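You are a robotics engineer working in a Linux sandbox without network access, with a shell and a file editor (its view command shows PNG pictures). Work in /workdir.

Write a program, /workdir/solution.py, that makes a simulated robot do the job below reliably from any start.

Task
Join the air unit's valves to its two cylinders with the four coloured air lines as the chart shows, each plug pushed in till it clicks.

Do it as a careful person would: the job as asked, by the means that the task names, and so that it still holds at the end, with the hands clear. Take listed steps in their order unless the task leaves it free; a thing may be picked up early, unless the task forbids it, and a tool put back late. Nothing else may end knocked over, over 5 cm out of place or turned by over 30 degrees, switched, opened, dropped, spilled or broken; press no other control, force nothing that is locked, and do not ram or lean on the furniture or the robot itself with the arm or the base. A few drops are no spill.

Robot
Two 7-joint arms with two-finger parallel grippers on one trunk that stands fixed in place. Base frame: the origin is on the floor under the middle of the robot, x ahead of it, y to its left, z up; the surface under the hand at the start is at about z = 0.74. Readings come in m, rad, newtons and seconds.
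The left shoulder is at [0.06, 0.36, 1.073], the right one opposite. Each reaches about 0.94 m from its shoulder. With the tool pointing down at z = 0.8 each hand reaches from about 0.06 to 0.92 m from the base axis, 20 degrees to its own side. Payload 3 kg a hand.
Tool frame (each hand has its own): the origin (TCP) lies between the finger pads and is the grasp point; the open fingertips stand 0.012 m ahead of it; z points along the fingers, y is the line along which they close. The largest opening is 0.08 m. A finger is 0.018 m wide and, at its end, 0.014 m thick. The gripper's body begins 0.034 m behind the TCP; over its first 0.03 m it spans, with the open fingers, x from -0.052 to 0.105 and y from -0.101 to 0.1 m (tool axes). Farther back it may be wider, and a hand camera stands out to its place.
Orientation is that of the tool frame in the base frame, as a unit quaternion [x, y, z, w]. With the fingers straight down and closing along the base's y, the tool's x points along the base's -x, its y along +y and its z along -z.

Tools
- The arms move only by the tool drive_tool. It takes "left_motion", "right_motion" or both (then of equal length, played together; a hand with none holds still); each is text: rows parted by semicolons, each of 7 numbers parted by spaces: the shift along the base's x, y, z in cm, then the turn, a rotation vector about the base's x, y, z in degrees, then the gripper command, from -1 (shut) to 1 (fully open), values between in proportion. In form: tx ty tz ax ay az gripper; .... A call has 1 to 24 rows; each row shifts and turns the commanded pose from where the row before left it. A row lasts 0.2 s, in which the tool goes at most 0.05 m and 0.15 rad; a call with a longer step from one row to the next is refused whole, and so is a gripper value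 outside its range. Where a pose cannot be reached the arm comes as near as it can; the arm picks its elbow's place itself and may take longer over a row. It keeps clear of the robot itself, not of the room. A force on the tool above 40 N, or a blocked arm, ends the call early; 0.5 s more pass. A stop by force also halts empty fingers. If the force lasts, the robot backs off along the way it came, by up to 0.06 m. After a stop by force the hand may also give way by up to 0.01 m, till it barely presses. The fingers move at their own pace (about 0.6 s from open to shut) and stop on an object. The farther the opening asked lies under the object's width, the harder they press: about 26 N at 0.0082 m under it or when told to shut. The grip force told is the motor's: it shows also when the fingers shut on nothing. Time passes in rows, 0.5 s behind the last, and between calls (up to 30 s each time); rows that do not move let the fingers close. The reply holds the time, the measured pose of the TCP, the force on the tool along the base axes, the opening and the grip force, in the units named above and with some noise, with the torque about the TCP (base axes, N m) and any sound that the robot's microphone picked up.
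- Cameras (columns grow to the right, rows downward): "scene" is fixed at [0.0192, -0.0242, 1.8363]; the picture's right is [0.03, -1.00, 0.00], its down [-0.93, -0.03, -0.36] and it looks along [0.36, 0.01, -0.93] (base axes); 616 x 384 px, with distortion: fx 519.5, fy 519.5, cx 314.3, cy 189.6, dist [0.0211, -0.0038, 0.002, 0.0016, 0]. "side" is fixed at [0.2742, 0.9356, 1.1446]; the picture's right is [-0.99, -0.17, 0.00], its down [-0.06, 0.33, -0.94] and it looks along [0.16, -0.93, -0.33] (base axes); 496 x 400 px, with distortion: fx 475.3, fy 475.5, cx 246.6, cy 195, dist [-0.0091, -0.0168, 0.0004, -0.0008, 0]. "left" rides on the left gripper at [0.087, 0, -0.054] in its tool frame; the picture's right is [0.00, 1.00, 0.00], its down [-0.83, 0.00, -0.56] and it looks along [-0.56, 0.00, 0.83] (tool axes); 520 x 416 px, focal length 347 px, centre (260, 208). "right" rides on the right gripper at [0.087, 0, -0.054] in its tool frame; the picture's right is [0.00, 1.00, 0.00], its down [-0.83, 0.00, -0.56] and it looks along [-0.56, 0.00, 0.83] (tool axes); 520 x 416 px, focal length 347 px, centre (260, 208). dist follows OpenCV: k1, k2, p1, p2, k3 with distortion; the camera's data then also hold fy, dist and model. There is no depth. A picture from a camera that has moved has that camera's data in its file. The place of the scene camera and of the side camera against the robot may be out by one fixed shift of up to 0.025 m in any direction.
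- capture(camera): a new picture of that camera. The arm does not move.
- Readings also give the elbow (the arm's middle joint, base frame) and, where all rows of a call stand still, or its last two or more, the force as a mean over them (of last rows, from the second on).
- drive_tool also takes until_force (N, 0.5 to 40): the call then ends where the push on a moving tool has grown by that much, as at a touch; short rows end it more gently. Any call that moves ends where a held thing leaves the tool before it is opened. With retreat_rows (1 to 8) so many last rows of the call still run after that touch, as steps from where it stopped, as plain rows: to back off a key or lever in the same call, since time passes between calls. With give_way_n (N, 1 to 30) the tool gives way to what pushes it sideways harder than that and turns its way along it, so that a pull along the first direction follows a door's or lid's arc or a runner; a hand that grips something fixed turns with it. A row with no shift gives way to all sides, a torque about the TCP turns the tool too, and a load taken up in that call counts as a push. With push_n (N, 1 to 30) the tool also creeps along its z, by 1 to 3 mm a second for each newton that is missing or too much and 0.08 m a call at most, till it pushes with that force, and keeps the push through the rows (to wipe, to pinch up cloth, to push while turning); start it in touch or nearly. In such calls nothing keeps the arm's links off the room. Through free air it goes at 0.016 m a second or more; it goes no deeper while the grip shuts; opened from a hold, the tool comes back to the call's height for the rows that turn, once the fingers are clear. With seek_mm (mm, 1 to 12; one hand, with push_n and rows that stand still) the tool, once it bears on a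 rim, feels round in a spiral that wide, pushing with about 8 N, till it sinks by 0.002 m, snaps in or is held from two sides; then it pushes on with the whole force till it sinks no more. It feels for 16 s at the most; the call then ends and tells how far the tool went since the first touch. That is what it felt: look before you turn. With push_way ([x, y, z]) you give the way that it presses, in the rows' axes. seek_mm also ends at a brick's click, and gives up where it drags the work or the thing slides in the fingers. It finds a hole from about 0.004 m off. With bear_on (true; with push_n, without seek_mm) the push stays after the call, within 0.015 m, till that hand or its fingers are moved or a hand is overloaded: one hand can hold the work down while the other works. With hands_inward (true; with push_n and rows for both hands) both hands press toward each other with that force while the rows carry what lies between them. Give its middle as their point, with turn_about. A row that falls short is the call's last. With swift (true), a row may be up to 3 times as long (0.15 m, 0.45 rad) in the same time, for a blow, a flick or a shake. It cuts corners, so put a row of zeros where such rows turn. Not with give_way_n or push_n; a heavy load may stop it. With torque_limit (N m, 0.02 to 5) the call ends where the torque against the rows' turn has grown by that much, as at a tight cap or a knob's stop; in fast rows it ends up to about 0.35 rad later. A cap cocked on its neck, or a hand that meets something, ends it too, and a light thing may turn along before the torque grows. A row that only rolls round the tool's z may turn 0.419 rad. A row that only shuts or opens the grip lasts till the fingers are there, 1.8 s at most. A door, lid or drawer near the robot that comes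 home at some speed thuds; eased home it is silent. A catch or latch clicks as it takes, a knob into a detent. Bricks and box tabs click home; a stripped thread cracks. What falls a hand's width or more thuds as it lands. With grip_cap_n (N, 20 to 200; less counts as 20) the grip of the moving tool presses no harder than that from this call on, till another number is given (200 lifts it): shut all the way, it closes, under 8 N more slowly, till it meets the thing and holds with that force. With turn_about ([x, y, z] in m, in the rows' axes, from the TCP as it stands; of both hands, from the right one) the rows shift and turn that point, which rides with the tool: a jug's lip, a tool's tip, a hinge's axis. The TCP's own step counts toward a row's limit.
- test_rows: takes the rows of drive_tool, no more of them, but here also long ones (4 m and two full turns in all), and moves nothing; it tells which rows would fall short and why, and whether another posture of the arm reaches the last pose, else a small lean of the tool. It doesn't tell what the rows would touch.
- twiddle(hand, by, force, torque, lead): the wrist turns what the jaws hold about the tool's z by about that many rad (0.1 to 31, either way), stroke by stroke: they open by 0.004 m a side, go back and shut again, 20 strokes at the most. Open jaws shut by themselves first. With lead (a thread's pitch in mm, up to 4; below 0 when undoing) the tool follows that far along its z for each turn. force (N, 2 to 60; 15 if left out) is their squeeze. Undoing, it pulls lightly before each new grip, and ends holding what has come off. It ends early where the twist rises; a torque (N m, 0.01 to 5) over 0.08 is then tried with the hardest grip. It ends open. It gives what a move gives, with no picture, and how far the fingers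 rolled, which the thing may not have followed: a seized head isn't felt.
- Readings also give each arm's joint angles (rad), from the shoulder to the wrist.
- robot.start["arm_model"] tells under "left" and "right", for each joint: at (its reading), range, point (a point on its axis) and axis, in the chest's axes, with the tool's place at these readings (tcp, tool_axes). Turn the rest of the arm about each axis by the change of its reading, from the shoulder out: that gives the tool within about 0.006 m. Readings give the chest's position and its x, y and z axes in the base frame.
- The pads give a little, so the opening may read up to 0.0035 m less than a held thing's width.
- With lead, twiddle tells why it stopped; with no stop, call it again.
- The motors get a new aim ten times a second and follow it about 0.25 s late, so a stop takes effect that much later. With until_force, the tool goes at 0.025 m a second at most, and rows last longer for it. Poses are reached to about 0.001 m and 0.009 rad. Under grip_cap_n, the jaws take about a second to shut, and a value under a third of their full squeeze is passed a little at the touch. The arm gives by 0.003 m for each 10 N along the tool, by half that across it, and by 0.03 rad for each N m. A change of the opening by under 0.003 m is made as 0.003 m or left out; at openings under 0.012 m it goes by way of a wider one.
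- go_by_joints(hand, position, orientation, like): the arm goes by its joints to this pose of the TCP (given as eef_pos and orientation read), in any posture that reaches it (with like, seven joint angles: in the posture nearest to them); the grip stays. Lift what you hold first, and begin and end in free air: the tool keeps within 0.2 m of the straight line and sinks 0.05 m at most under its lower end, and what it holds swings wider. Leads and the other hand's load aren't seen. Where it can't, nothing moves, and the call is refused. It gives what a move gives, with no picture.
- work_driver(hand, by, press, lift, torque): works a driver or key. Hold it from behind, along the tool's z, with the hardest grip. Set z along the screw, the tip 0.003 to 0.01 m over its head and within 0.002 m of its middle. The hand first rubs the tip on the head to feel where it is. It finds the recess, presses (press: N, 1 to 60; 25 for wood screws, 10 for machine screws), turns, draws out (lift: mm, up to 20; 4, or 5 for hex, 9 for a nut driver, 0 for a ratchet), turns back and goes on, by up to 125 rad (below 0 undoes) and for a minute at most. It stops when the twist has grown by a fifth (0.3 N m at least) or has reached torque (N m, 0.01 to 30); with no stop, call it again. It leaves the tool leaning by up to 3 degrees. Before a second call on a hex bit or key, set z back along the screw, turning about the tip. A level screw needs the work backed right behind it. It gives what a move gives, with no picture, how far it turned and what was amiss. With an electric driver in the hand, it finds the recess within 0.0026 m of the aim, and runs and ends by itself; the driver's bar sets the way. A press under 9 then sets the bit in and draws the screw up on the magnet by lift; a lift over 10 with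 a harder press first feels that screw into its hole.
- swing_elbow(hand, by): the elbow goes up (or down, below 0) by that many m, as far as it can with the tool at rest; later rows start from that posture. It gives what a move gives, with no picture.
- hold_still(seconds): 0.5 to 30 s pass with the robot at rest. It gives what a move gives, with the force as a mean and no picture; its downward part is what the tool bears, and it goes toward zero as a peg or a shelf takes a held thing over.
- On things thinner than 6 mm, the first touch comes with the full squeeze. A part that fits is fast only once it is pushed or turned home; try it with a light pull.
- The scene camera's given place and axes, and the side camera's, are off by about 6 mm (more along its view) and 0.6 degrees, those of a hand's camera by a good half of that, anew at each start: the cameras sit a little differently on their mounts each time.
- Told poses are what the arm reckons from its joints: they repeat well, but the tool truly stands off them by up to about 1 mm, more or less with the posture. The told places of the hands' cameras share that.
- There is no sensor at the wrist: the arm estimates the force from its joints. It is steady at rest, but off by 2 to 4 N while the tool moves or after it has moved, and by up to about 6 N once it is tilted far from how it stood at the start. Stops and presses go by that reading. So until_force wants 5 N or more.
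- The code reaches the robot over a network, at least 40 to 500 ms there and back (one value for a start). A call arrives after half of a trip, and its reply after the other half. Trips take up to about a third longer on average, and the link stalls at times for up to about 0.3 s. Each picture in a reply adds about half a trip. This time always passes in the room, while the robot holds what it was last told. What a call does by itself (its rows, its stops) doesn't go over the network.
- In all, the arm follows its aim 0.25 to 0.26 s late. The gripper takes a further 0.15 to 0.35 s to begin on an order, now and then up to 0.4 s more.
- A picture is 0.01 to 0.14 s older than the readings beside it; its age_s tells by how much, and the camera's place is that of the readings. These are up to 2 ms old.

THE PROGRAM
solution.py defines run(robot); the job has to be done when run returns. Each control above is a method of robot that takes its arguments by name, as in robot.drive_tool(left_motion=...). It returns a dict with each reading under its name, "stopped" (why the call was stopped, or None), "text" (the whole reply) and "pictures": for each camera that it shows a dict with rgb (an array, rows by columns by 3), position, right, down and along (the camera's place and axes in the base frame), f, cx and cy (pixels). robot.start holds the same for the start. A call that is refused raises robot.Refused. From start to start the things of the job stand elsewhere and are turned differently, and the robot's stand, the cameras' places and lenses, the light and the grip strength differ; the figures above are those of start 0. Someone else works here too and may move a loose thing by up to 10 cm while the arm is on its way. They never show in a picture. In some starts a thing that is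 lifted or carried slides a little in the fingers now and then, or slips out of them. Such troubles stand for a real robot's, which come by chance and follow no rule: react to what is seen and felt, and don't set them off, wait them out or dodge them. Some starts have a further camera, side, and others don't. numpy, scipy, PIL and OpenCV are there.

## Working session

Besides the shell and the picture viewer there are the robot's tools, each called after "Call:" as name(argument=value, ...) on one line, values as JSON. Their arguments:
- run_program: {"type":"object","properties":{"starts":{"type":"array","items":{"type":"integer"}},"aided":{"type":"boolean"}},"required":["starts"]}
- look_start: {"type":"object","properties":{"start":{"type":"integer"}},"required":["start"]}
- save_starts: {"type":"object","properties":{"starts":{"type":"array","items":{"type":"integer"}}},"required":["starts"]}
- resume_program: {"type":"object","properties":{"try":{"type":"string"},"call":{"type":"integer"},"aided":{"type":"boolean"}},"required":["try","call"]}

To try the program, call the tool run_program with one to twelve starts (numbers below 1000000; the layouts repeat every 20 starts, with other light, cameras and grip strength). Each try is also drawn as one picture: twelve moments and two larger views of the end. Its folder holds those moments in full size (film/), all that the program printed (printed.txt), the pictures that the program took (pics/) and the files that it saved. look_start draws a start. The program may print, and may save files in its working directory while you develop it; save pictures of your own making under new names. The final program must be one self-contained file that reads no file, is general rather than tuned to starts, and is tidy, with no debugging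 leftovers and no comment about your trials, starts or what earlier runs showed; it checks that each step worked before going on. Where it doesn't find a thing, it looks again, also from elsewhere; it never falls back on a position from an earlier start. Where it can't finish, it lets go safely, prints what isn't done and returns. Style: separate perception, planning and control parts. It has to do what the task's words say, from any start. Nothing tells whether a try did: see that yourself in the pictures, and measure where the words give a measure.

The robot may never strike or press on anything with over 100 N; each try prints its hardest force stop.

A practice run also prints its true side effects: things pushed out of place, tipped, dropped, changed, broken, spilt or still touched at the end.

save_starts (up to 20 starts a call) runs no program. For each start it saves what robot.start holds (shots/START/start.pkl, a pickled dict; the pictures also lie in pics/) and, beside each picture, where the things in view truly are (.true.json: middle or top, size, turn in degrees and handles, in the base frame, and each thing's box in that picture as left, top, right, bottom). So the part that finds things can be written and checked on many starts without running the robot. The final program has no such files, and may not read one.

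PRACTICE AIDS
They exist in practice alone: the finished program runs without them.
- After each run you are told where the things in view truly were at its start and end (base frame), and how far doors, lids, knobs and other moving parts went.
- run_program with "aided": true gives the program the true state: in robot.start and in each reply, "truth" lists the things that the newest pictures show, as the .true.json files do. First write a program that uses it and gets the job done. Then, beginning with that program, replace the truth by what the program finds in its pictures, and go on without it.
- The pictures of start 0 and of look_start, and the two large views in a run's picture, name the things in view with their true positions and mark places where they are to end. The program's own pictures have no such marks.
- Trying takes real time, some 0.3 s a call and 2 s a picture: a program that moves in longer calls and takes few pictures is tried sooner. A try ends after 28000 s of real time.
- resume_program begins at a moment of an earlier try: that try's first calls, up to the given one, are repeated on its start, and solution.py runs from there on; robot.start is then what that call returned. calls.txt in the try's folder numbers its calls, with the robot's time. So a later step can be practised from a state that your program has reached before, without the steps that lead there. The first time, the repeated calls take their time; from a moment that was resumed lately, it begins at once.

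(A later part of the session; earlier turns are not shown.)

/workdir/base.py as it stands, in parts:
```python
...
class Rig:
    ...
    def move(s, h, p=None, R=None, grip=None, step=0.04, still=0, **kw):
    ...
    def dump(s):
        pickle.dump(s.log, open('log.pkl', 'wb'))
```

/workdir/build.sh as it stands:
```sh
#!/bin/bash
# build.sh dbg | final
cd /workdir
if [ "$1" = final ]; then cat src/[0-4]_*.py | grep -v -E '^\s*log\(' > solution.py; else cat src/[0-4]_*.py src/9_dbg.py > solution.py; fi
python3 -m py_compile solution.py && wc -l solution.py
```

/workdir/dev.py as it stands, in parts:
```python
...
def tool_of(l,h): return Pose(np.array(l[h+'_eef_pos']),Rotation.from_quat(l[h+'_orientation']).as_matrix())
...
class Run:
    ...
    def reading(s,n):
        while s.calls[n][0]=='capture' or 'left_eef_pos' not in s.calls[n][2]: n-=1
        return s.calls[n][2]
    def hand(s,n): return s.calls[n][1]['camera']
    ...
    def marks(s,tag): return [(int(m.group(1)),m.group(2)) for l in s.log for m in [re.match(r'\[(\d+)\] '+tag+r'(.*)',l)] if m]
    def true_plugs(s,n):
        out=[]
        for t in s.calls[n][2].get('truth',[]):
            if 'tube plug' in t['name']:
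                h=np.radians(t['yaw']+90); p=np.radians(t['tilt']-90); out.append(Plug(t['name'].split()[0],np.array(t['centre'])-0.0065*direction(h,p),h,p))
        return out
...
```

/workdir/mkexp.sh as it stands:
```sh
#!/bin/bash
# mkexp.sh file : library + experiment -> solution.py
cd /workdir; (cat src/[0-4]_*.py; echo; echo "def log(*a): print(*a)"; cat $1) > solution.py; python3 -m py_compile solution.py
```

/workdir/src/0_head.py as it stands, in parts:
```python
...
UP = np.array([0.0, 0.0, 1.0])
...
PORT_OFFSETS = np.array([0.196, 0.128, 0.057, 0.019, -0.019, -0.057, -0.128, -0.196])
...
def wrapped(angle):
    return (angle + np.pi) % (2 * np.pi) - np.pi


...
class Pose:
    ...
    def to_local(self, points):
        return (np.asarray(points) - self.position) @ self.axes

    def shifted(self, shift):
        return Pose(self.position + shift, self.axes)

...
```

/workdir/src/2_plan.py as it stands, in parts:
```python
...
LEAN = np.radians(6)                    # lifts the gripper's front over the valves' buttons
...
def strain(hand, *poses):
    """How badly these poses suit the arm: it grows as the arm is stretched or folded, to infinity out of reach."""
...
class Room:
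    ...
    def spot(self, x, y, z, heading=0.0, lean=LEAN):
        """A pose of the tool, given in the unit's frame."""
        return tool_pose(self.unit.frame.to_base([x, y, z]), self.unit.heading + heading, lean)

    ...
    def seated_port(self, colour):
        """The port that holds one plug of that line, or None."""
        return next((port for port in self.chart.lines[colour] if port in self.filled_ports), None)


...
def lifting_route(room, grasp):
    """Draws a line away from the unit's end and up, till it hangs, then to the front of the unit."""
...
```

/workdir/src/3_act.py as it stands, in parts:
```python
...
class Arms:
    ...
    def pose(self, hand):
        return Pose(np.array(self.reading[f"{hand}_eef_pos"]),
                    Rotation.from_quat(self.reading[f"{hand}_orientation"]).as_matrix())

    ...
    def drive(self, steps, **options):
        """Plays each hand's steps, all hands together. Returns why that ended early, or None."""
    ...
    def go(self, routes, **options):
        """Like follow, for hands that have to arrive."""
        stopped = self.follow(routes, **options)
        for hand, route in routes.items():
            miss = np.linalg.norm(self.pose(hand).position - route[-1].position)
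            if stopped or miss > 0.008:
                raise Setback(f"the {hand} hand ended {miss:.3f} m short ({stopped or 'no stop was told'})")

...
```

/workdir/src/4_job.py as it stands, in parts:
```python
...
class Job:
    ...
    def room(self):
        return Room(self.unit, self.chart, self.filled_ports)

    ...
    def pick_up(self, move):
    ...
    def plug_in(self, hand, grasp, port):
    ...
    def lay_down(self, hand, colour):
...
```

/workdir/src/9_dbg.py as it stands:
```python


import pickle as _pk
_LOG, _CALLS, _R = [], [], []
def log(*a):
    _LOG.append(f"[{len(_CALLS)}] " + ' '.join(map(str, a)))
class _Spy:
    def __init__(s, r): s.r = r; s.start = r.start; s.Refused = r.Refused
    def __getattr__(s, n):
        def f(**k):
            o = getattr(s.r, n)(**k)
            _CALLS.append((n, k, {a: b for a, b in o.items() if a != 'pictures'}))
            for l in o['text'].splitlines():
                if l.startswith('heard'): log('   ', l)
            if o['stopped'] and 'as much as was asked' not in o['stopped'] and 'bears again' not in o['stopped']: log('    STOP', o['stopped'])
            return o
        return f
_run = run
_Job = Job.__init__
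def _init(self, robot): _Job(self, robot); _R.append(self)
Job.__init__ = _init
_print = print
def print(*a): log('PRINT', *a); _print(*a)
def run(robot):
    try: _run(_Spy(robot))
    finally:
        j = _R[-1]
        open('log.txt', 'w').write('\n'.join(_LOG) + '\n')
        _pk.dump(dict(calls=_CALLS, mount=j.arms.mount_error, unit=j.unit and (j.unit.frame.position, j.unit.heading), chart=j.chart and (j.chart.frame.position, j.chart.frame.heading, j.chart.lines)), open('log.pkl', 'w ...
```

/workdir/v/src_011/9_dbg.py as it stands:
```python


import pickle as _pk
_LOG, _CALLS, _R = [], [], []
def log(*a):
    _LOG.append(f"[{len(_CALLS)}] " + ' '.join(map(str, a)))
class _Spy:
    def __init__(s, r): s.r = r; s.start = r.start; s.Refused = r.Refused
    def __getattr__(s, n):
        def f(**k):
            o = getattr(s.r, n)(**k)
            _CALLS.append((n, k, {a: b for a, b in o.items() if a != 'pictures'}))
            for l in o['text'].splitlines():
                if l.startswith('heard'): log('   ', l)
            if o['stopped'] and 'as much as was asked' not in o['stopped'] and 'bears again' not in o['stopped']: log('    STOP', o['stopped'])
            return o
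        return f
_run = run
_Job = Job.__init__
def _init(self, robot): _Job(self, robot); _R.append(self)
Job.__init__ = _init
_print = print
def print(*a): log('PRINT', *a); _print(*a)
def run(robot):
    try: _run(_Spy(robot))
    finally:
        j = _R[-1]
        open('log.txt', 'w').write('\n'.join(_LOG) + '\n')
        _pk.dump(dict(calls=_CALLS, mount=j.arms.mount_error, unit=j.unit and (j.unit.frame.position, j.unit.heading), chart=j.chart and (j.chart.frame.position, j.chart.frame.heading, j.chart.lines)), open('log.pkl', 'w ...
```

View /workdir/v/m.png

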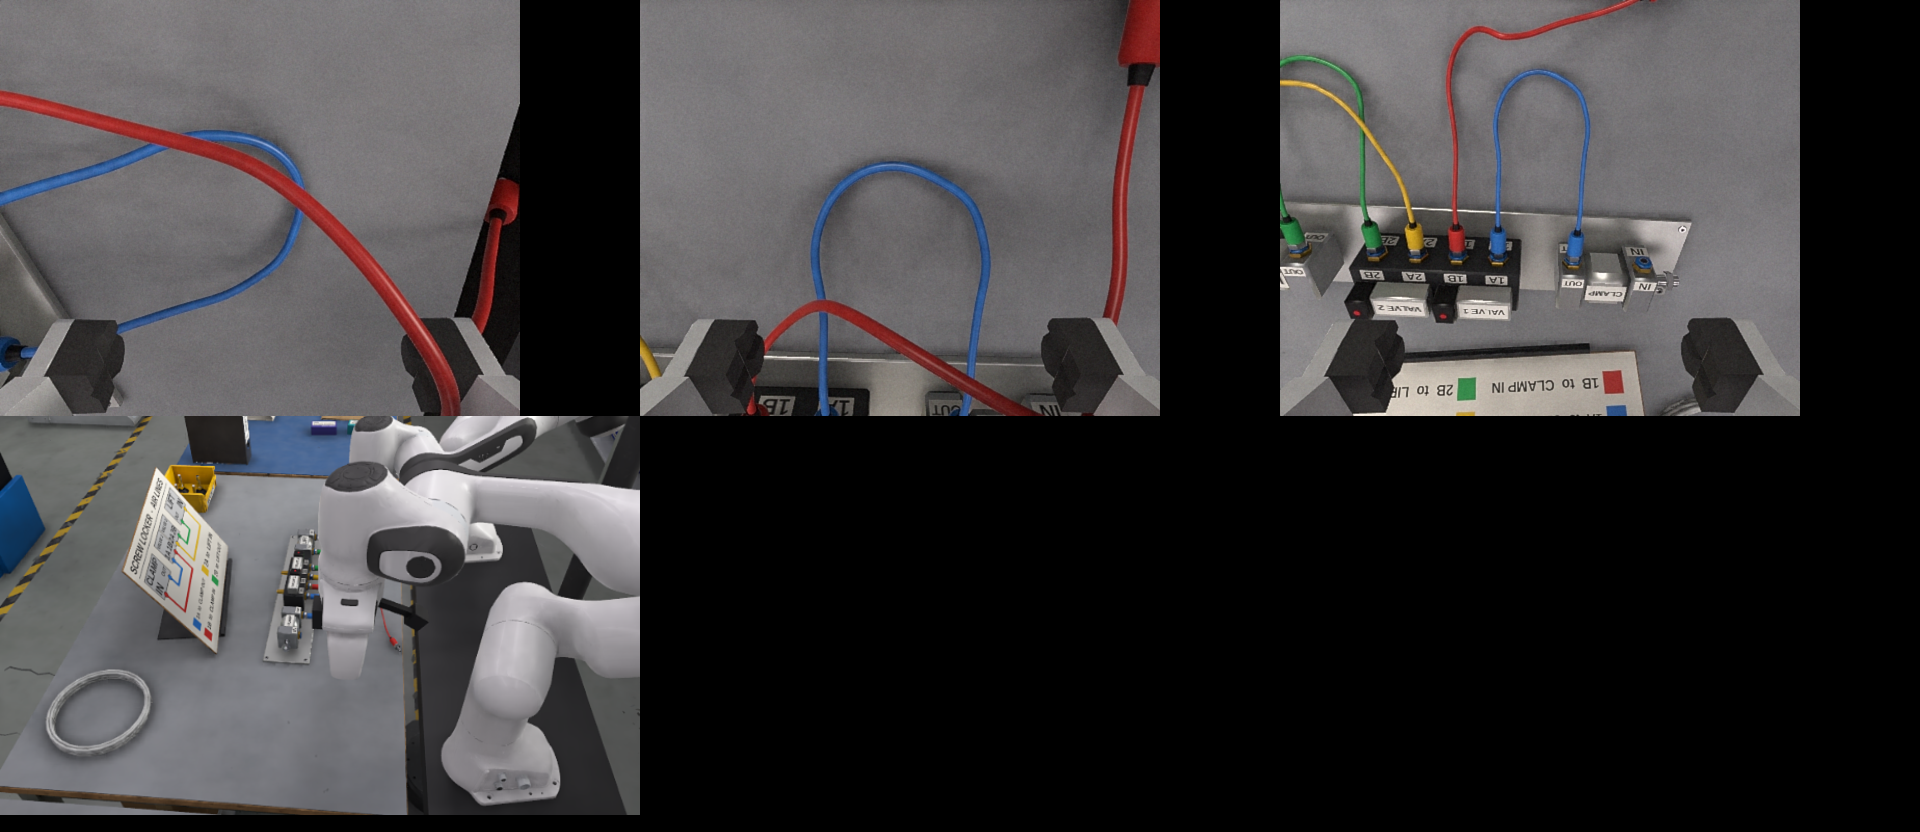

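```bash
cd /workdir; ./build.sh dbg; cat > t22.py <<'E'
"""Free plug through each landing (mirrored so that the second port is at +y; y from the first port)."""
from dev import *
import sys
for d in [x for a in sys.argv[1:] for x in sorted(glob.glob('runs/'+a+'*'))]:
    R=Run(d); F=R.unit.frame
    for n,t in R.marks('grasp'):
        c=t.split()[0]; h=R.hand(n)
        e=next((q for q,_ in R.marks('gap') if q>n),None); nx=next((q for q,_ in R.marks('grasp') if q>n),10**6)
        if not e or e>nx: continue
        seq=[m for m in range(n+1,e) if R.calls[m][0]=='drive_tool']
        T=lambda k:F.to_local(tool_of(R.calls[k][2],h).position)
        if max(T(k)[2] for k in seq)<0.3: continue
        port=int(np.argmin(abs(PORT_OFFSETS-T(seq[-1])[1]))); other,=set(R.chart.lines[c])-{port}; s=np.sign(PORT_OFFSETS[other]-PORT_OFFSETS[port])
        top=[k for k in seq if T(k)[2]>0.3]
        out=f"{d[5:]:11} {c[:3]} {h[0]} {port}>{other}"
        for k in top[-2:]+[top[-1]+1,top[-1]+2,seq[-1]]:
            tp=tool_of(R.calls[k][2],h).position
            P=sorted((p for p in R.true_plugs(k) if p.colour==c),key=lambda p:-np.linalg.norm(p.centre-R.unit.port(port)) if k==seq[-1] else -np.linalg.norm(p.centre-tp))
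            if len(P)<1 or np.linalg.norm(P[0].centre-tp)<0.02: out+=' |'+' '*19; continue
            q=F.to_local(P[0].centre); out+=f" |{q[0]*1000:5.0f}{s*(q[1]-PORT_OFFSETS[port])*1000:4.0f}{q[2]*1000:4.0f} h{s*np.degrees(wrapped(P[0].heading-F.heading)):4.0f}"
        print(out)
E
python3 t22.py 014
```

```text
1450 solution.py
014_start12 gre r 5>6 | -107  89  42 h 164 | -121  85  31 h 165 | -129  86   8 h  13 | -128 104   7 h  43 | -124 106   7 h  52
014_start12 blu r 2>1 |  -72 101  44 h 174 | -135  92  31 h 175 | -147 104   7 h  27 | -144 114   7 h  57 | -142 115   7 h  66
014_start12 red l 3>0 | -138 127  40 h 171 | -145 159  31 h 155 | -126 163   7 h  43 | -125 165   7 h  62 | -124 165   7 h  64
014_start12 yel l 4>7 | -140 134  38 h-159 | -129 138  30 h-162 | -156 139   7 h  37 | -153 143   7 h  62 | -152 142   7 h  66
014_start24 gre r 5>6 | -142  57  43 h 171 | -137  94  31 h 158 | -123 106   7 h  33 | -121 118   7 h  50 | -120 118   7 h  56
014_start24 yel l 4>7 | -113 157  37 h 178 |  -77 151  30 h 165 | -130 146   7 h  34 | -126 147   7 h  51 | -124 146   7 h  61
014_start24 blu r 2>1 | -129  61  44 h-178 | -164  67  31 h 167 | -216-112   7 h -82 | -178 -77   7 h-148 | -167 -77   7 h-152
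014_start24 red l 3>0 | -120 151  41 h 148 | -137 171  30 h 149 | -139 142   7 h  52 | -134 142   7 h  67 | -131 143   7 h  77
014_start5  gre l 5>6 | -167  56  46 h 175 | -123  70  30 h 164 | -134  89   7 h  21 | -126  98   7 h  44 | -123 100   7 h  53
014_start5  blu r 2>1 | -142  75  43 h-172 | -124  83  30 h-174 | -151  83   7 h  17 | -137  96   7 h  57 | -102  91   7 h  48
014_start5  red l 3>0 | -113 143  37 h 167 | -129 143  30 h 162 | -109 133   7 h  33 | -112 143   7 h  51 | -111 142   7 h  55
014_start5  yel l 4>7 | -135 125  38 h 180 | -144 160  30 h 168 | -126 177   7 h  52 | -118 173   7 h  61 | -117 172   7 h  67
014_start62 blu l 2>1 |  -96  89  44 h 166 |  -99 119  30 h 160 | -109  88   7 h  23 | -106  98   7 h  30 | -103 100   7 h  40
014_start62 gre r 5>6 | -101  91  44 h 167 | -128  81  31 h 161 | -102  83   7 h  13 |  -97  94   7 h  31 |  -92  96   7 h  39
014_start62 red l 3>0 |  -97 146  38 h 168 |  -86 151  30 h 161 | -200-172-136 h 119 | -240  -1-130 h  97 | -276  19 -98 h 125
014_start62 yel l 4>7 |  -99 161  38 h 173 | -126 168  30 h 164 | -153 153   8 h  41 | -146 149   7 h  60 | -130 152   7 h  66
014_start63 gre r 5>6 | -122  51  43 h 174 | -139  78  31 h 166 | -121  93   7 h  25 | -113  95   7 h  37 | -109  99   7 h  48
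014_start63 yel l 4>7 | -119 141  38 h 170 | -141 165  31 h 159 | -191 202   7 h  70 | -183 188   7 h  87 | -179 184   7 h  94
014_start63 blu r 2>1 | -148  88  44 h 175 | -205 107  40 h-178 | -128 155   7 h  51 | -122 153   7 h  54 | -100 161   7 h  65
014_start63 red l 3>0 | -139 130  39 h 176 |  -50 234  43 h 143 | -149 176   7 h  58 | -141 172   7 h  68 | -113 170   7 h  64
014_start67 gre r 5>6 | -151  86  46 h 179 | -226 111  53 h 178 | -144 135   7 h  48 |  -89  92   7 h  29 |  -85  96   7 h  37Traceback (most recent call last):
  File "/workdir/t22.py", line 17, in <module>
    tp=tool_of(R.calls[k][2],h).position
       ~~~~~~~^^^^^^^^^^^^^^^^^
  File "/workdir/dev.py", line 4, in tool_of
    def tool_of(l,h): return Pose(np.array(l[h+'_eef_pos']),Rotation.from_quat(l[h+'_orientation']).as_matrix())
                                           ~^^^^^^^^^^^^^^
KeyError: 'left_eef_pos'
```

```bash
cd /workdir; sed -i 's/        top=\[k for k in seq if T(k)\[2\]>0.3\]/        top=[k for k in seq if T(k)[2]>0.3]\n        if any(R.calls[k][0]!="drive_tool" for k in (top[-1]+1,top[-1]+2)): continue/' t22.py; python3 t22.py 014_start67 014_start69 014_start7 011
```

```text
014_start67 gre r 5>6 | -151  86  46 h 179 | -226 111  53 h 178 | -144 135   7 h  48 |  -89  92   7 h  29 |  -85  96   7 h  37
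014_start67 blu l 1>2 | -131  66  46 h-166 | -124  78  30 h-167 | -146  56   7 h  43 | -120  61   7 h  86 |  -98  62   7 h  92
014_start67 yel l 4>7 | -130 140  40 h-161 | -121 132  29 h-158 | -163 101   8 h  18 | -175 123   7 h  60 | -174 123   7 h  68
014_start67 red l 3>0 | -122 149  37 h 177 | -110 152  29 h 166 | -133 141   8 h  34 | -135 146   7 h  54 | -134 147   7 h  62
014_start69 blu r 2>1 | -110 107  46 h 149 | -163  95  33 h 160 | -101  86   8 h  24 |  -92  91   8 h  37 |  -66 109   8 h  46
014_start69 gre r 5>6 | -176  62  53 h 177 | -133  84  31 h 168 | -169 156   8 h  51 | -160 151   8 h  75 | -158 150   8 h  80
014_start69 red l 3>0 | -130 154  39 h-176 | -127 154  31 h 171 | -151 133   9 h  37 | -149 131   8 h  61 | -148 132   8 h  62
014_start69 yel l 4>7 | -100 174  38 h 170 | -141 150  31 h 170 | -136 155   8 h  40 | -129 148   8 h  55 | -128 148   8 h  63
014_start70 blu r 2>1 | -130  86  42 h 165 | -137  51  29 h 169 | -102  84   6 h  19 |  -96  94   6 h  29 |  -92  97   6 h  39
014_start70 gre r 5>6 | -111  83  40 h 172 | -211 104  46 h 172 | -164 159   7 h  60 | -126 119   6 h  54 | -124 119   6 h  62
014_start70 red l 3>0 | -158 158  43 h 175 | -110 181  28 h 167 | -103 120   6 h  20 | -106 136   6 h  47 | -106 136   6 h  47
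014_start70 yel l 4>7 | -132 138  37 h-179 | -132 146  29 h 177 | -156 133   6 h  34 | -155 138   6 h  63 | -153 139   6 h  74
014_start74 blu r 2>1 | -106 107  44 h 162 | -111 100  30 h 157 | -106  92   7 h  23 | -108 112   7 h  39 | -107 114   7 h  46
014_start74 gre r 6>5 | -106 118  42 h 172 | -134  87  30 h 173 | -111  96   7 h  24 | -107 109   7 h  41 | -106 110   7 h  48
014_start74 yel l 4>7 | -134 166  37 h 174 | -135 211  29 h 167 | -182 172   7 h  56 | -176 170   7 h  80 | -175 169   7 h  88
014_start74 red l 3>0 | -166 127  45 h 180 | -124 133  30 h-169 | -147 113   7 h  58 | -147 113   7 h  58 | -147 113   7 h  58Traceback (most recent call last):
  File "/workdir/t22.py", line 13, in <module>
    port=int(np.argmin(abs(PORT_OFFSETS-T(seq[-1])[1]))); other,=set(R.chart.lines[c])-{port}; s=np.sign(PORT_OFFSETS[other]-PORT_OFFSETS[port])
                                                          ^^^^^^
ValueError: too many values to unpack (expected 1)
```

```bash
cd /workdir; sed -i 's/        port=int(np.argmin(abs(PORT_OFFSETS-T(seq\[-1\])\[1\]))); other/        port=int(np.argmin(abs(PORT_OFFSETS-T(seq[-1])[1])))\n        if port not in R.chart.lines[c]: continue\n        other/' t22.py; python3 t22.py 014_start75 011 2>&1 | cut -c1-22,44-; grep -n -A14 "^def landing_route" v/src_011/2_plan.py; cat t10.py | head -30
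```

```text
014_start75 blu r 2>1 | -130 117  31 h 160 | -109 119   7 h  33 | -109 127   7 h  45 | -108 128   7 h  50
014_start75 gre r 5>6 | -107  87  30 h 169 | -125  87   8 h  16 | -115  97   7 h  42 | -111 101   7 h  51
014_start75 yel l 4>7 | -132 141  31 h 164 | -130 143   8 h  30 | -128 145   7 h  52 | -127 145   7 h  59
014_start75 red l 3>0 | -131 187  30 h 162 | -118 162   8 h  44 | -113 157   7 h  50 | -111 156   7 h  56
011_start0  gre r 5>6 | -125  52  69 h 169 | -102  53   7 h   9 |  -96  97   7 h  37 |  -95  98   7 h  39
011_start0  blu r 2>1 | -122  64  71 h 177 | -158 148   7 h  56 | -148 141   7 h  67 | -142 145   7 h  76
011_start0  yel l 4>7 |  -97 186  64 h 174 | -121 174   7 h  42 | -116 169   7 h  53 | -111 169   7 h  61
011_start0  red l 3>0 |  -84 133  66 h 166 | -118 135   7 h  33 | -117 134   7 h  43 | -116 134   7 h  46
011_start11 gre r 5>6 | -146  27  75 h-176 | -119 104   8 h  31 | -113 106   7 h  41 | -110 109   7 h  51
011_start11 blu r 2>1 | -140  59  74 h 167 | -102  81   8 h  19 |  -93  84   7 h  28 |  -87  90   7 h  32
011_start11 yel l 7>4 | -159 159  71 h 164 | -112 158   8 h  34 | -115 162   8 h  44 | -117 164   8 h  58
011_start11 red l 3>0 |  -92 178  70 h 160 | -141 204   7 h  53 | -139 184   7 h  69 | -138 183   7 h  73
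011_start12 gre r 5>6 | -179  76  80 h 173 | -114 133   7 h  42 | -108 126   7 h  39 | -107 126   7 h  47
011_start12 blu r 1>2 |  -67  62  72 h 175 |  -90 116   7 h  24 |  -88 113   7 h  25 |  -86 113   7 h  33
011_start12 red l 3>0 | -145 126  70 h 171 | -127 159   7 h  44 | -122 158   7 h  53 | -122 158   7 h  54
011_start12 yel l 4>7 | -115 131  66 h-171 | -115  29   8 h -16 | -168 136   7 h  68 | -187 140   7 h  83
011_start18 gre r 5>6 | -105 100  74 h 172 |  -92  99   8 h  23 |  -90  95   7 h  29 |  -86  97   7 h  38
011_start18 blu r 2>1 | -160  67  77 h-177 | -148 158   7 h  48 | -144 155   7 h  57 | -141 154   7 h  65
011_start18 red l 0>3 | -147  96  74 h-140 | -118  87   8 h  -1 | -121 100   7 h  28 | -114 110   7 h  43
011_start18 yel l 4>7 | -106 157  68 h 171 | -143 148   7 h  44 | -139 146   7 h  59 | -137 145   7 h  69
011_start24 gre r 5>6 |  -79  78  71 h 179 |  -80  83   8 h  12 |  -78  83   8 h  18 |  -72  88   8 h  27
011_start24 yel l 4>7 | -137 138  69 h 168 | -128 140   7 h  31 | -121 137   8 h  49 | -121 137   8 h  50
011_start24 blu r 2>1 | -155  60  75 h-167 | -121  78   7 h   4 | -124 121   7 h  42 | -123 121   8 h  47
011_start24 red l 3>0 | -157 141  75 h 157 |  -72 132   8 h  35 |  -70 131   8 h  41 |  -56 138   8 h  52
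011_start26 blu r 2>1 | -139  66  73 h 174 | -111  67   9 h  12 | -103  92   7 h  35 |  -99  96   8 h  44
011_start26 red l 3>0 | -110 136  67 h 170 | -117 160   7 h  40 | -113 158   8 h  52 | -113 157   8 h  57
011_start26 gre r 5>6 | -169  73  77 h-178 | -101  87   8 h  18 |  -95  86   8 h  29 |  -88  94   8 h  40
011_start26 yel l 4>7 | -167 151  74 h 179 | -140 182   7 h  51 | -134 175   8 h  63 | -132 174   8 h  71
011_start27 gre r 5>6 | -151  91  73 h-179 | -151 147   8 h  53 | -145 146   8 h  61 | -143 146   8 h  72
011_start27 blu r 2>1 | -102  69  70 h 167 |  -96 139   8 h  37 |  -92 137   8 h  37 |  -91 136   8 h  46
011_start27 yel l 4>7 | -125 133  70 h-168 | -143 103   8 h  24 | -155 126   8 h  57 | -154 126   8 h  58
011_start27 red l 3>0 |  -81 139  69 h 176 | -111 151   8 h  36 | -110 152   8 h  47 | -109 152   8 h  55
011_start5  gre r 5>6 | -181  60  81 h-180 | -104  89   7 h  21 | -100  93   7 h  29 |  -95  98   7 h  38
011_start5  blu r 2>1 | -116  72  71 h-171 | -135  79   7 h  12 | -123  97   7 h  49 | -120  97   7 h  51
011_start5  red l 3>0 | -151 149  70 h 179 | -231  19-194 h 127 | -257  15-131 h 104 | -275  14 -98 h 133
011_start5  yel l 4>7 |  -95 169  67 h 173 | -125 176   7 h  49 | -120 171   7 h  55 | -109 169   7 h  60
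163:def landing_route(room, first, second):
164-    """Lowers a hanging line before its first port so that its other plug comes to lie before the second."""
165-    span = PORT_OFFSETS[second] - PORT_OFFSETS[first]
166-    aside = np.sign(span) * np.interp(abs(span), [0.07, 0.18], [0.07, 0.15])
167-    y = PORT_OFFSETS[first]
168-    return [room.spot(-0.065, y + aside, HANG_HEIGHT), room.spot(-0.065, y + aside, 0.31),
169-            room.spot(-0.15, y + 0.75 * aside, 0.215), room.spot(-0.15, y, 0.095)]
170-
171-
172-def landing_zone(room, first, second):
173-    """Points of the table that the line will cover as it comes down."""
174-    near, far = PORT_OFFSETS[first], PORT_OFFSETS[second]
175-    far += np.sign(far - near) * 0.07
176-    return room.unit.frame.to_base(grid(np.linspace(-0.19, -0.06, 8), np.linspace(near, far, 12), [0.0]))
177-
from dev import *
import time,json
U=json.load(open('v/units.json'))
for s in range(20,40):
    E,V=survey(s)
    views=[V['B',h][0] for h in HANDS]
    unit=Unit(upright_pose([*U[str(s%20)],0.74],0))
    chart=read_chart(V['chart','left'][0],0.74)
    t=time.time()
    ends={c:find_loose_ends(views,c,unit,chart,set()) for c in HUES}
    t1=time.time(); room=Room(unit,chart,set()); out=[]
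    for c in ends:
        M=sorted(plan_carries(c,ends,room),key=lambda m:m.cost)
        out.append(f"{c[0]}{len(ends[c])}:"+','.join(f"{m.hand[0]}{m.port}={m.cost:.1f}" for m in M[:2]))
    print(s%20,U[str(s%20)],' '.join(out),round(t1-t,1),round(time.time()-t1,1))
```

```bash
cd /workdir; cat > expL.py <<'E'
import pickle
OUT=[]
def log(*a): pass
def variant(name, a):
    return {
     'A': [(-0.065,a,0.37),(-0.065,a,0.31),(-0.15,0.75*a,0.215),(-0.15,0,0.095)],
     'B': [(-0.05,a+0.01,0.37),(-0.05,a+0.01,0.345),(-0.075,a-0.015,0.32),(-0.135,a-0.065,0.275),(-0.15,a-0.10,0.19),(-0.14,0,0.095)],
     'C': [(-0.075,a+0.02,0.37),(-0.075,a+0.02,0.345),(-0.08,a-0.02,0.32),(-0.10,a-0.09,0.275),(-0.13,max(a-0.13,0),0.19),(-0.14,0,0.095)],
    }[name]
def carry(self, move):
    arms, hand, colour = self.arms, move.hand, move.end.plug.colour
    grasp = self.pick_up(move); room=self.room; F=self.unit.frame
    if move.port is None or grasp.lean < 0:
        self.lay_down(hand, colour); return
    if room.seated_port(colour) is None:
        other, = set(self.chart.lines[colour]) - {move.port}
        y0=PORT_OFFSETS[move.port]; span=PORT_OFFSETS[other]-y0; s=np.sign(span)
        a=0.11 if abs(span)<0.1 else 0.19
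        def free():
            tp=arms.pose(hand).position
            P=[t for t in arms.reading.get('truth',[]) if t['name']==colour+' tube plug']
            if not P: return None
            t=max(P,key=lambda t:np.linalg.norm(np.array(t['centre'])-tp)); q=F.to_local(t['centre']); h=F.to_local(tp)
            return (q[0],s*(q[1]-y0),q[2],s*np.degrees(wrapped(np.radians(t['yaw']+90))),t['tilt']-90,h[0],s*(h[1]-y0),h[2],arms.reading['time'])
        def sample(n):
            out=[free()]
            for i in range(n): arms.drive({hand:[np.zeros(6)]}); out.append(free())
            return out
        def at(x,y,z): return room.spot(x,y0+s*y,z,lean=LEAN if z>0.25 else -LEAN)
        def lift_off(p):
            arms.go({hand:[p.shifted((0.345-0.37)*UP)]},speed=0.015)
            arms.go({hand:[p]},speed=0.05)
        route=lifting_route(room,grasp.pose)
        k=next(i for i,p in enumerate(route) if F.to_local(p.position)[2]>0.3)
        arms.go({hand:route[:k]+[route[k].shifted(-0.07*UP)]},speed=0.15,steady=True)
        lift_off(route[k]); rec=dict(colour=colour,hand=hand,port=move.port,a=a,lift=sample(3),trials=[]); OUT.append(rec)
        rest=route[k+1:]
        order='ABCABC'[(len(OUT)+SEED)%3:][:3]
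        for i,name in enumerate(order):
            V=[at(*p) for p in variant(name,a)]
            if strain(hand,*V)==np.inf: rec['trials'].append((name,'far')); continue
            arms.go({hand:rest+V[:1]},speed=0.2,steady=True); rest=[]
            sw=sample(2)
            arms.go({hand:V[1:]},speed=0.12,steady=True); low=free()
            arms.go({hand:[room.spot(-0.055,y0,0.075),room.spot(-0.047,y0,0.049)]},speed=0.12); end=free()
            rec['trials'].append((name,sw,low,end)); pickle.dump(OUT,open('out.pkl','wb'))
            if i<2:
                top=room.spot(-0.07,y0+s*0.08,0.37)
                arms.go({hand:[room.spot(-0.08,y0,0.1),top.shifted(-0.07*UP)]},speed=0.15,steady=True); lift_off(top)
    self.plug_in(hand, grasp, move.port)
Job.carry=carry
Job.MOST_ROUNDS=10
_run=run
def run(robot):
    global SEED
    SEED=int(robot.start['left_eef_pos'][0]*1e4)
    _run(robot)
E
./mkexp.sh expL.py
```

```text
(no output)
```

Call:
run_program(starts=[62,67,69,24,5,63,70,74], aided=true)

```text
start 62: the program ran to its end; ended at 638 s after 267 calls; force stops 0; side effects: none; picture: runs/018_start62/film.png
truly, at the start (base frame, m): blue air line middle [0.273, -0.245, 0.743]; blue tube plug middle [0.364, -0.28, 0.747], turned -124.0 degrees; blue tube plug middle [0.34, -0.316, 0.747], turned -124.0 degrees; red air line middle [0.471, 0.348, 0.743]; red tube plug middle [0.569, 0.346, 0.747], turned -104.0 degrees; red tube plug middle [0.558, 0.303, 0.747], turned -104.0 degrees; yellow air line middle [0.375, 0.26, 0.743]; yellow tube plug middle [0.469, 0.234, 0.747], turned -118.0 degrees; yellow tube plug middle [0.449, 0.195, 0.747], turned -118.0 degrees; green air line middle [0.294, -0.447, 0.743]; green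 tube plug middle [0.384, -0.484, 0.747], turned -126.0 degrees; green tube plug middle [0.358, -0.52, 0.747], turned -126.0 degrees; air line chart middle [0.741, -0.07, 0.875], turned -81.0 degrees
truly, at the end (base frame, m): blue air line middle [0.341, -0.02, 0.76]; blue tube plug middle [0.431, 0.018, 0.782], turned -91.0 degrees; blue tube plug middle [0.431, -0.053, 0.782], turned -90.0 degrees; red air line middle [0.347, -0.002, 0.766]; red tube plug middle [0.431, 0.086, 0.782], turned -90.0 degrees; red tube plug middle [0.431, -0.091, 0.782], turned -91.0 degrees; yellow air line middle [0.347, -0.215, 0.766]; yellow tube plug middle [0.431, -0.129, 0.782], turned -90.0 degrees; yellow tube plug middle [0.431, -0.306, 0.782], turned -91.0 degrees; green air line middle [0.34, -0.199, 0.761]; green tube plug middle [0.431, -0.167, 0.782], turned -90.0 degrees; green tube plug middle [0.431, -0.238, 0.782], turned -91.0 degrees
All four lines are joined as the chart shows.

start 67: the program ran to its end; ended at 609 s after 290 calls; force stops 0; side effects: none; picture: runs/018_start67/film.png
truly, at the start (base frame, m): blue air line middle [0.485, -0.19, 0.743]; blue tube plug middle [0.58, -0.21, 0.747], turned -115.0 degrees; blue tube plug middle [0.562, -0.25, 0.747], turned -115.0 degrees; red air line middle [0.628, 0.495, 0.743]; red tube plug middle [0.726, 0.498, 0.747], turned -102.0 degrees; red tube plug middle [0.717, 0.454, 0.747], turned -102.0 degrees; yellow air line middle [0.611, 0.367, 0.743]; yellow tube plug middle [0.693, 0.403, 0.747], turned -64.0 degrees; yellow tube plug middle [0.712, 0.364, 0.747], turned -64.0 degrees; green air line middle [0.632, -0.362, 0.743]; green tube plug middle [0.696, -0.288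, 0.747], turned -54.0 degrees; green tube plug middle [0.722, -0.324, 0.747], turned -54.0 degrees; air line chart middle [0.828, 0.115, 0.875], turned -90.0 degrees
truly, at the end (base frame, m): blue air line middle [0.52, 0.175, 0.765]; blue tube plug middle [0.582, 0.147, 0.782], turned -90.0 degrees; blue tube plug middle [0.58, 0.218, 0.782], turned -91.0 degrees; red air line middle [0.499, 0.199, 0.761]; red tube plug middle [0.581, 0.286, 0.782], turned -91.0 degrees; red tube plug middle [0.581, 0.109, 0.782], turned -91.0 degrees; yellow air line middle [0.498, -0.011, 0.766]; yellow tube plug middle [0.581, 0.071, 0.782], turned -91.0 degrees; yellow tube plug middle [0.581, -0.107, 0.782], turned -89.0 degrees; green air line middle [0.49, -0.003, 0.761]; green tube plug middle [0.581, 0.033, 0.782], turned -89.0 degrees; green tube plug middle [0.581, -0.038, 0.782], turned -90.0 degrees
Setback: the left hand ended 0.024 m short (no stop was told)
All four lines are joined as the chart shows.

start 69: the program ran to its end; ended at 593 s after 302 calls; force stops 0; side effects: none; picture: runs/018_start69/film.png
truly, at the start (base frame, m): blue air line middle [0.507, -0.405, 0.743]; blue tube plug middle [0.593, -0.376, 0.747], turned -71.0 degrees; blue tube plug middle [0.607, -0.417, 0.747], turned -71.0 degrees; red air line middle [0.569, 0.288, 0.743]; red tube plug middle [0.655, 0.326, 0.747], turned -80.0 degrees; red tube plug middle [0.663, 0.283, 0.747], turned -80.0 degrees; yellow air line middle [0.406, 0.297, 0.743]; yellow tube plug middle [0.504, 0.289, 0.747], turned -108.0 degrees; yellow tube plug middle [0.49, 0.248, 0.747], turned -108.0 degrees; green air line middle [0.379, -0.485, 0.743]; green tube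 plug middle [0.465, -0.44, 0.747], turned -76.0 degrees; green tube plug middle [0.476, -0.482, 0.747], turned -76.0 degrees; air line chart middle [0.714, -0.095, 0.875], turned -96.0 degrees; tied tube coil middle [0.9, 0.36, 0.751], turned -160.0 degrees
truly, at the end (base frame, m): blue air line middle [0.393, 0.05, 0.76]; blue tube plug middle [0.481, 0.068, 0.781], turned -91.0 degrees; blue tube plug middle [0.481, -0.003, 0.782], turned -90.0 degrees; red air line middle [0.399, 0.046, 0.764]; red tube plug middle [0.481, 0.136, 0.782], turned -92.0 degrees; red tube plug middle [0.481, -0.041, 0.782], turned -91.0 degrees; yellow air line middle [0.397, -0.166, 0.766]; yellow tube plug middle [0.481, -0.079, 0.782], turned -90.0 degrees; yellow tube plug middle [0.481, -0.256, 0.782], turned -90.0 degrees; green air line middle [0.39, -0.149, 0.761]; green tube plug middle [0.481, -0.117, 0.782], turned -90.0 degrees; green tube plug middle [0.481, -0.188, 0.782], turned -91.0 degrees
Setback: the red plug has slid between the fingers
All four lines are joined as the chart shows.

start 24: the program ran to its end; ended at 904 s after 348 calls; force stops 0; side effects: none; picture: runs/018_start24/film.png
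truly, at the start (base frame, m): blue air line middle [0.579, -0.239, 0.743]; blue tube plug middle [0.679, -0.234, 0.747], turned -112.0 degrees; blue tube plug middle [0.663, -0.274, 0.747], turned -111.0 degrees; red air line middle [0.608, 0.32, 0.743]; red tube plug middle [0.689, 0.361, 0.747], turned -62.0 degrees; red tube plug middle [0.71, 0.322, 0.747], turned -62.0 degrees; yellow air line middle [0.409, 0.393, 0.743]; yellow tube plug middle [0.501, 0.362, 0.747], turned -122.0 degrees; yellow tube plug middle [0.478, 0.324, 0.747], turned -122.0 degrees; green air line middle [0.44, -0.383, 0.743]; green tube plug middle [0.527, -0.34, 0.747], turned -77.0 degrees; green tube plug middle [0.537, -0.383, 0.747], turned -77.0 degrees; air line chart middle [0.869, 0.026, 0.875], turned -96.0 degrees
truly, at the end (base frame, m): blue air line middle [0.442, 0.12, 0.761]; blue tube plug middle [0.531, 0.169, 0.782], turned -92.0 degrees; blue tube plug middle [0.531, 0.097, 0.782], turned -91.0 degrees; red air line middle [0.448, 0.153, 0.765]; red tube plug middle [0.531, 0.236, 0.782], turned -90.0 degrees; red tube plug middle [0.531, 0.059, 0.782], turned -91.0 degrees; yellow air line middle [0.448, -0.066, 0.766]; yellow tube plug middle [0.531, 0.021, 0.782], turned -91.0 degrees; yellow tube plug middle [0.531, -0.156, 0.782], turned -90.0 degrees; green air line middle [0.44, -0.051, 0.761]; green tube plug middle [0.531, -0.017, 0.782], turned -89.0 degrees; green tube plug middle [0.53, -0.088, 0.782], turned -89.0 degrees
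Setback: the green plug did not click into 2B
All four lines are joined as the chart shows.

start 5: the program ran to its end; ended at 691 s after 317 calls; force stops 0; side effects: none; picture: runs/018_start5/film.png
truly, at the start (base frame, m): blue air line middle [0.509, -0.15, 0.746]; blue tube plug middle [0.605, -0.125, 0.747], turned -93.0 degrees; blue tube plug middle [0.603, -0.169, 0.747], turned -93.0 degrees; red air line middle [0.415, 0.501, 0.743]; red tube plug middle [0.496, 0.555, 0.747], turned -69.0 degrees; red tube plug middle [0.512, 0.514, 0.747], turned -69.0 degrees; yellow air line middle [0.312, 0.431, 0.743]; yellow tube plug middle [0.409, 0.442, 0.747], turned -96.0 degrees; yellow tube plug middle [0.404, 0.398, 0.747], turned -96.0 degrees; green air line middle [0.501, -0.325, 0.743]; green tube plug middle [0.579, -0.266, 0.747], turned -66.0 degrees; green tube plug middle [0.597, -0.307, 0.747], turned -66.0 degrees; air line chart middle [0.742, 0.121, 0.875], turned -93.0 degrees; tied tube coil middle [0.85, 0.51, 0.751], turned -160.0 degrees
truly, at the end (base frame, m): blue air line middle [0.341, 0.174, 0.762]; blue tube plug middle [0.432, 0.218, 0.782], turned -90.0 degrees; blue tube plug middle [0.432, 0.147, 0.782], turned -90.0 degrees; red air line middle [0.347, 0.198, 0.767]; red tube plug middle [0.432, 0.286, 0.782], turned -90.0 degrees; red tube plug middle [0.431, 0.109, 0.782], turned -91.0 degrees; yellow air line middle [0.348, -0.015, 0.766]; yellow tube plug middle [0.431, 0.071, 0.782], turned -90.0 degrees; yellow tube plug middle [0.431, -0.106, 0.782], turned -91.0 degrees; green air line middle [0.34, -0.005, 0.761]; green tube plug middle [0.431, 0.033, 0.782], turned -90.0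 degrees; green tube plug middle [0.431, -0.038, 0.782], turned -91.0 degrees
Setback: the blue plug has slid between the fingers
Setback: the yellow plug has slid between the fingers
All four lines are joined as the chart shows.

start 63: the program ran to its end; ended at 608 s after 270 calls; force stops 0; side effects: none; picture: runs/018_start63/film.png
truly, at the start (base frame, m): blue air line middle [0.602, -0.263, 0.743]; blue tube plug middle [0.692, -0.227, 0.747], turned -82.0 degrees; blue tube plug middle [0.699, -0.271, 0.747], turned -82.0 degrees; red air line middle [0.598, 0.38, 0.743]; red tube plug middle [0.676, 0.439, 0.747], turned -66.0 degrees; red tube plug middle [0.694, 0.399, 0.747], turned -66.0 degrees; yellow air line middle [0.376, 0.24, 0.743]; yellow tube plug middle [0.467, 0.278, 0.747], turned -81.0 degrees; yellow tube plug middle [0.474, 0.234, 0.747], turned -81.0 degrees; green air line middle [0.443, -0.371, 0.743]; green tube plug middle [0.533, -0.334, 0.747], turned -81.0 degrees; green tube plug middle [0.54, -0.378, 0.747], turned -81.0 degrees; air line chart middle [0.846, 0.068, 0.875], turned -106.0 degrees
truly, at the end (base frame, m): blue air line middle [0.441, 0.131, 0.761]; blue tube plug middle [0.531, 0.168, 0.782], turned -91.0 degrees; blue tube plug middle [0.531, 0.097, 0.782], turned -89.0 degrees; red air line middle [0.447, 0.148, 0.766]; red tube plug middle [0.531, 0.236, 0.782], turned -90.0 degrees; red tube plug middle [0.531, 0.06, 0.782], turned -92.0 degrees; yellow air line middle [0.447, -0.066, 0.766]; yellow tube plug middle [0.531, 0.021, 0.782], turned -91.0 degrees; yellow tube plug middle [0.531, -0.156, 0.782], turned -90.0 degrees; green air line middle [0.44, -0.051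, 0.761]; green tube plug middle [0.531, -0.017, 0.782], turned -89.0 degrees; green tube plug middle [0.531, -0.088, 0.782], turned -90.0 degrees
All four lines are joined as the chart shows.

start 70: the program ran to its end; ended at 578 s after 296 calls; force stops 0; side effects: none; picture: runs/018_start70/film.png
truly, at the start (base frame, m): blue air line middle [0.472, -0.33, 0.743]; blue tube plug middle [0.568, -0.312, 0.747], turned -93.0 degrees; blue tube plug middle [0.566, -0.356, 0.747], turned -92.0 degrees; red air line middle [0.661, 0.412, 0.743]; red tube plug middle [0.752, 0.376, 0.747], turned -125.0 degrees; red tube plug middle [0.727, 0.339, 0.747], turned -125.0 degrees; yellow air line middle [0.555, 0.361, 0.743]; yellow tube plug middle [0.653, 0.353, 0.747], turned -108.0 degrees; yellow tube plug middle [0.64, 0.311, 0.747], turned -107.0 degrees; green air line middle [0.403, -0.407, 0.743]; green tube plug middle [0.496, -0.378, 0.747], turned -86.0 degrees; green tube plug middle [0.499, -0.421, 0.747], turned -86.0 degrees; air line chart middle [0.803, -0.106, 0.875], turned -91.0 degrees
truly, at the end (base frame, m): blue air line middle [0.491, 0.082, 0.761]; blue tube plug middle [0.581, 0.118, 0.782], turned -89.0 degrees; blue tube plug middle [0.581, 0.047, 0.782], turned -90.0 degrees; red air line middle [0.497, 0.097, 0.766]; red tube plug middle [0.581, 0.186, 0.782], turned -90.0 degrees; red tube plug middle [0.581, 0.009, 0.782], turned -90.0 degrees; yellow air line middle [0.497, -0.117, 0.766]; yellow tube plug middle [0.581, -0.03, 0.782], turned -88.0 degrees; yellow tube plug middle [0.581, -0.206, 0.782], turned -89.0 degrees; green air line middle [0.491, -0.108, 0.761]; green tube plug middle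 [0.581, -0.067, 0.782], turned -91.0 degrees; green tube plug middle [0.581, -0.138, 0.782], turned -89.0 degrees
Setback: the hand met something on its way down to the green line
Setback: the hand met something on its way down to the green line
All four lines are joined as the chart shows.

start 74: the program ran to its end; ended at 567 s after 288 calls; force stops 0; side effects: none; picture: runs/018_start74/film.png
truly, at the start (base frame, m): blue air line middle [0.529, -0.269, 0.743]; blue tube plug middle [0.607, -0.211, 0.747], turned -66.0 degrees; blue tube plug middle [0.625, -0.251, 0.747], turned -66.0 degrees; red air line middle [0.512, 0.4, 0.743]; red tube plug middle [0.594, 0.453, 0.747], turned -70.0 degrees; red tube plug middle [0.609, 0.412, 0.747], turned -70.0 degrees; yellow air line middle [0.289, 0.413, 0.743]; yellow tube plug middle [0.387, 0.412, 0.747], turned -103.0 degrees; yellow tube plug middle [0.377, 0.37, 0.747], turned -103.0 degrees; green air line middle [0.429, -0.221, 0.743]; green tube plug middle [0.519, -0.184, 0.747], turned -80.0 degrees; green tube plug middle [0.526, -0.227, 0.747], turned -80.0 degrees; air line chart middle [0.742, 0.121, 0.875], turned -75.0 degrees
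truly, at the end (base frame, m): blue air line middle [0.371, 0.233, 0.797]; blue tube plug middle [0.429, 0.217, 0.781], turned -89.0 degrees; blue tube plug middle [0.431, 0.148, 0.782], turned -92.0 degrees; red air line middle [0.35, 0.201, 0.773]; red tube plug middle [0.431, 0.109, 0.782], turned -89.0 degrees; red tube plug middle [0.431, 0.285, 0.782], turned 90.0 degrees; yellow air line middle [0.348, -0.015, 0.767]; yellow tube plug middle [0.431, 0.071, 0.782], turned -91.0 degrees; yellow tube plug middle [0.431, -0.106, 0.782], turned -90.0 degrees; green air line middle [0.34, -0.003, 0.76]; green tube plug middle [0.431, 0.033, 0.782], turned -90.0 degrees; green tube plug middle [0.431, -0.038, 0.782], turned -90.0 degrees
Setback: from close by, the red plug is not where it can be taken
Setback: the right hand ended 0.010 m short (no stop was told)
All four lines are joined as the chart shows.
```

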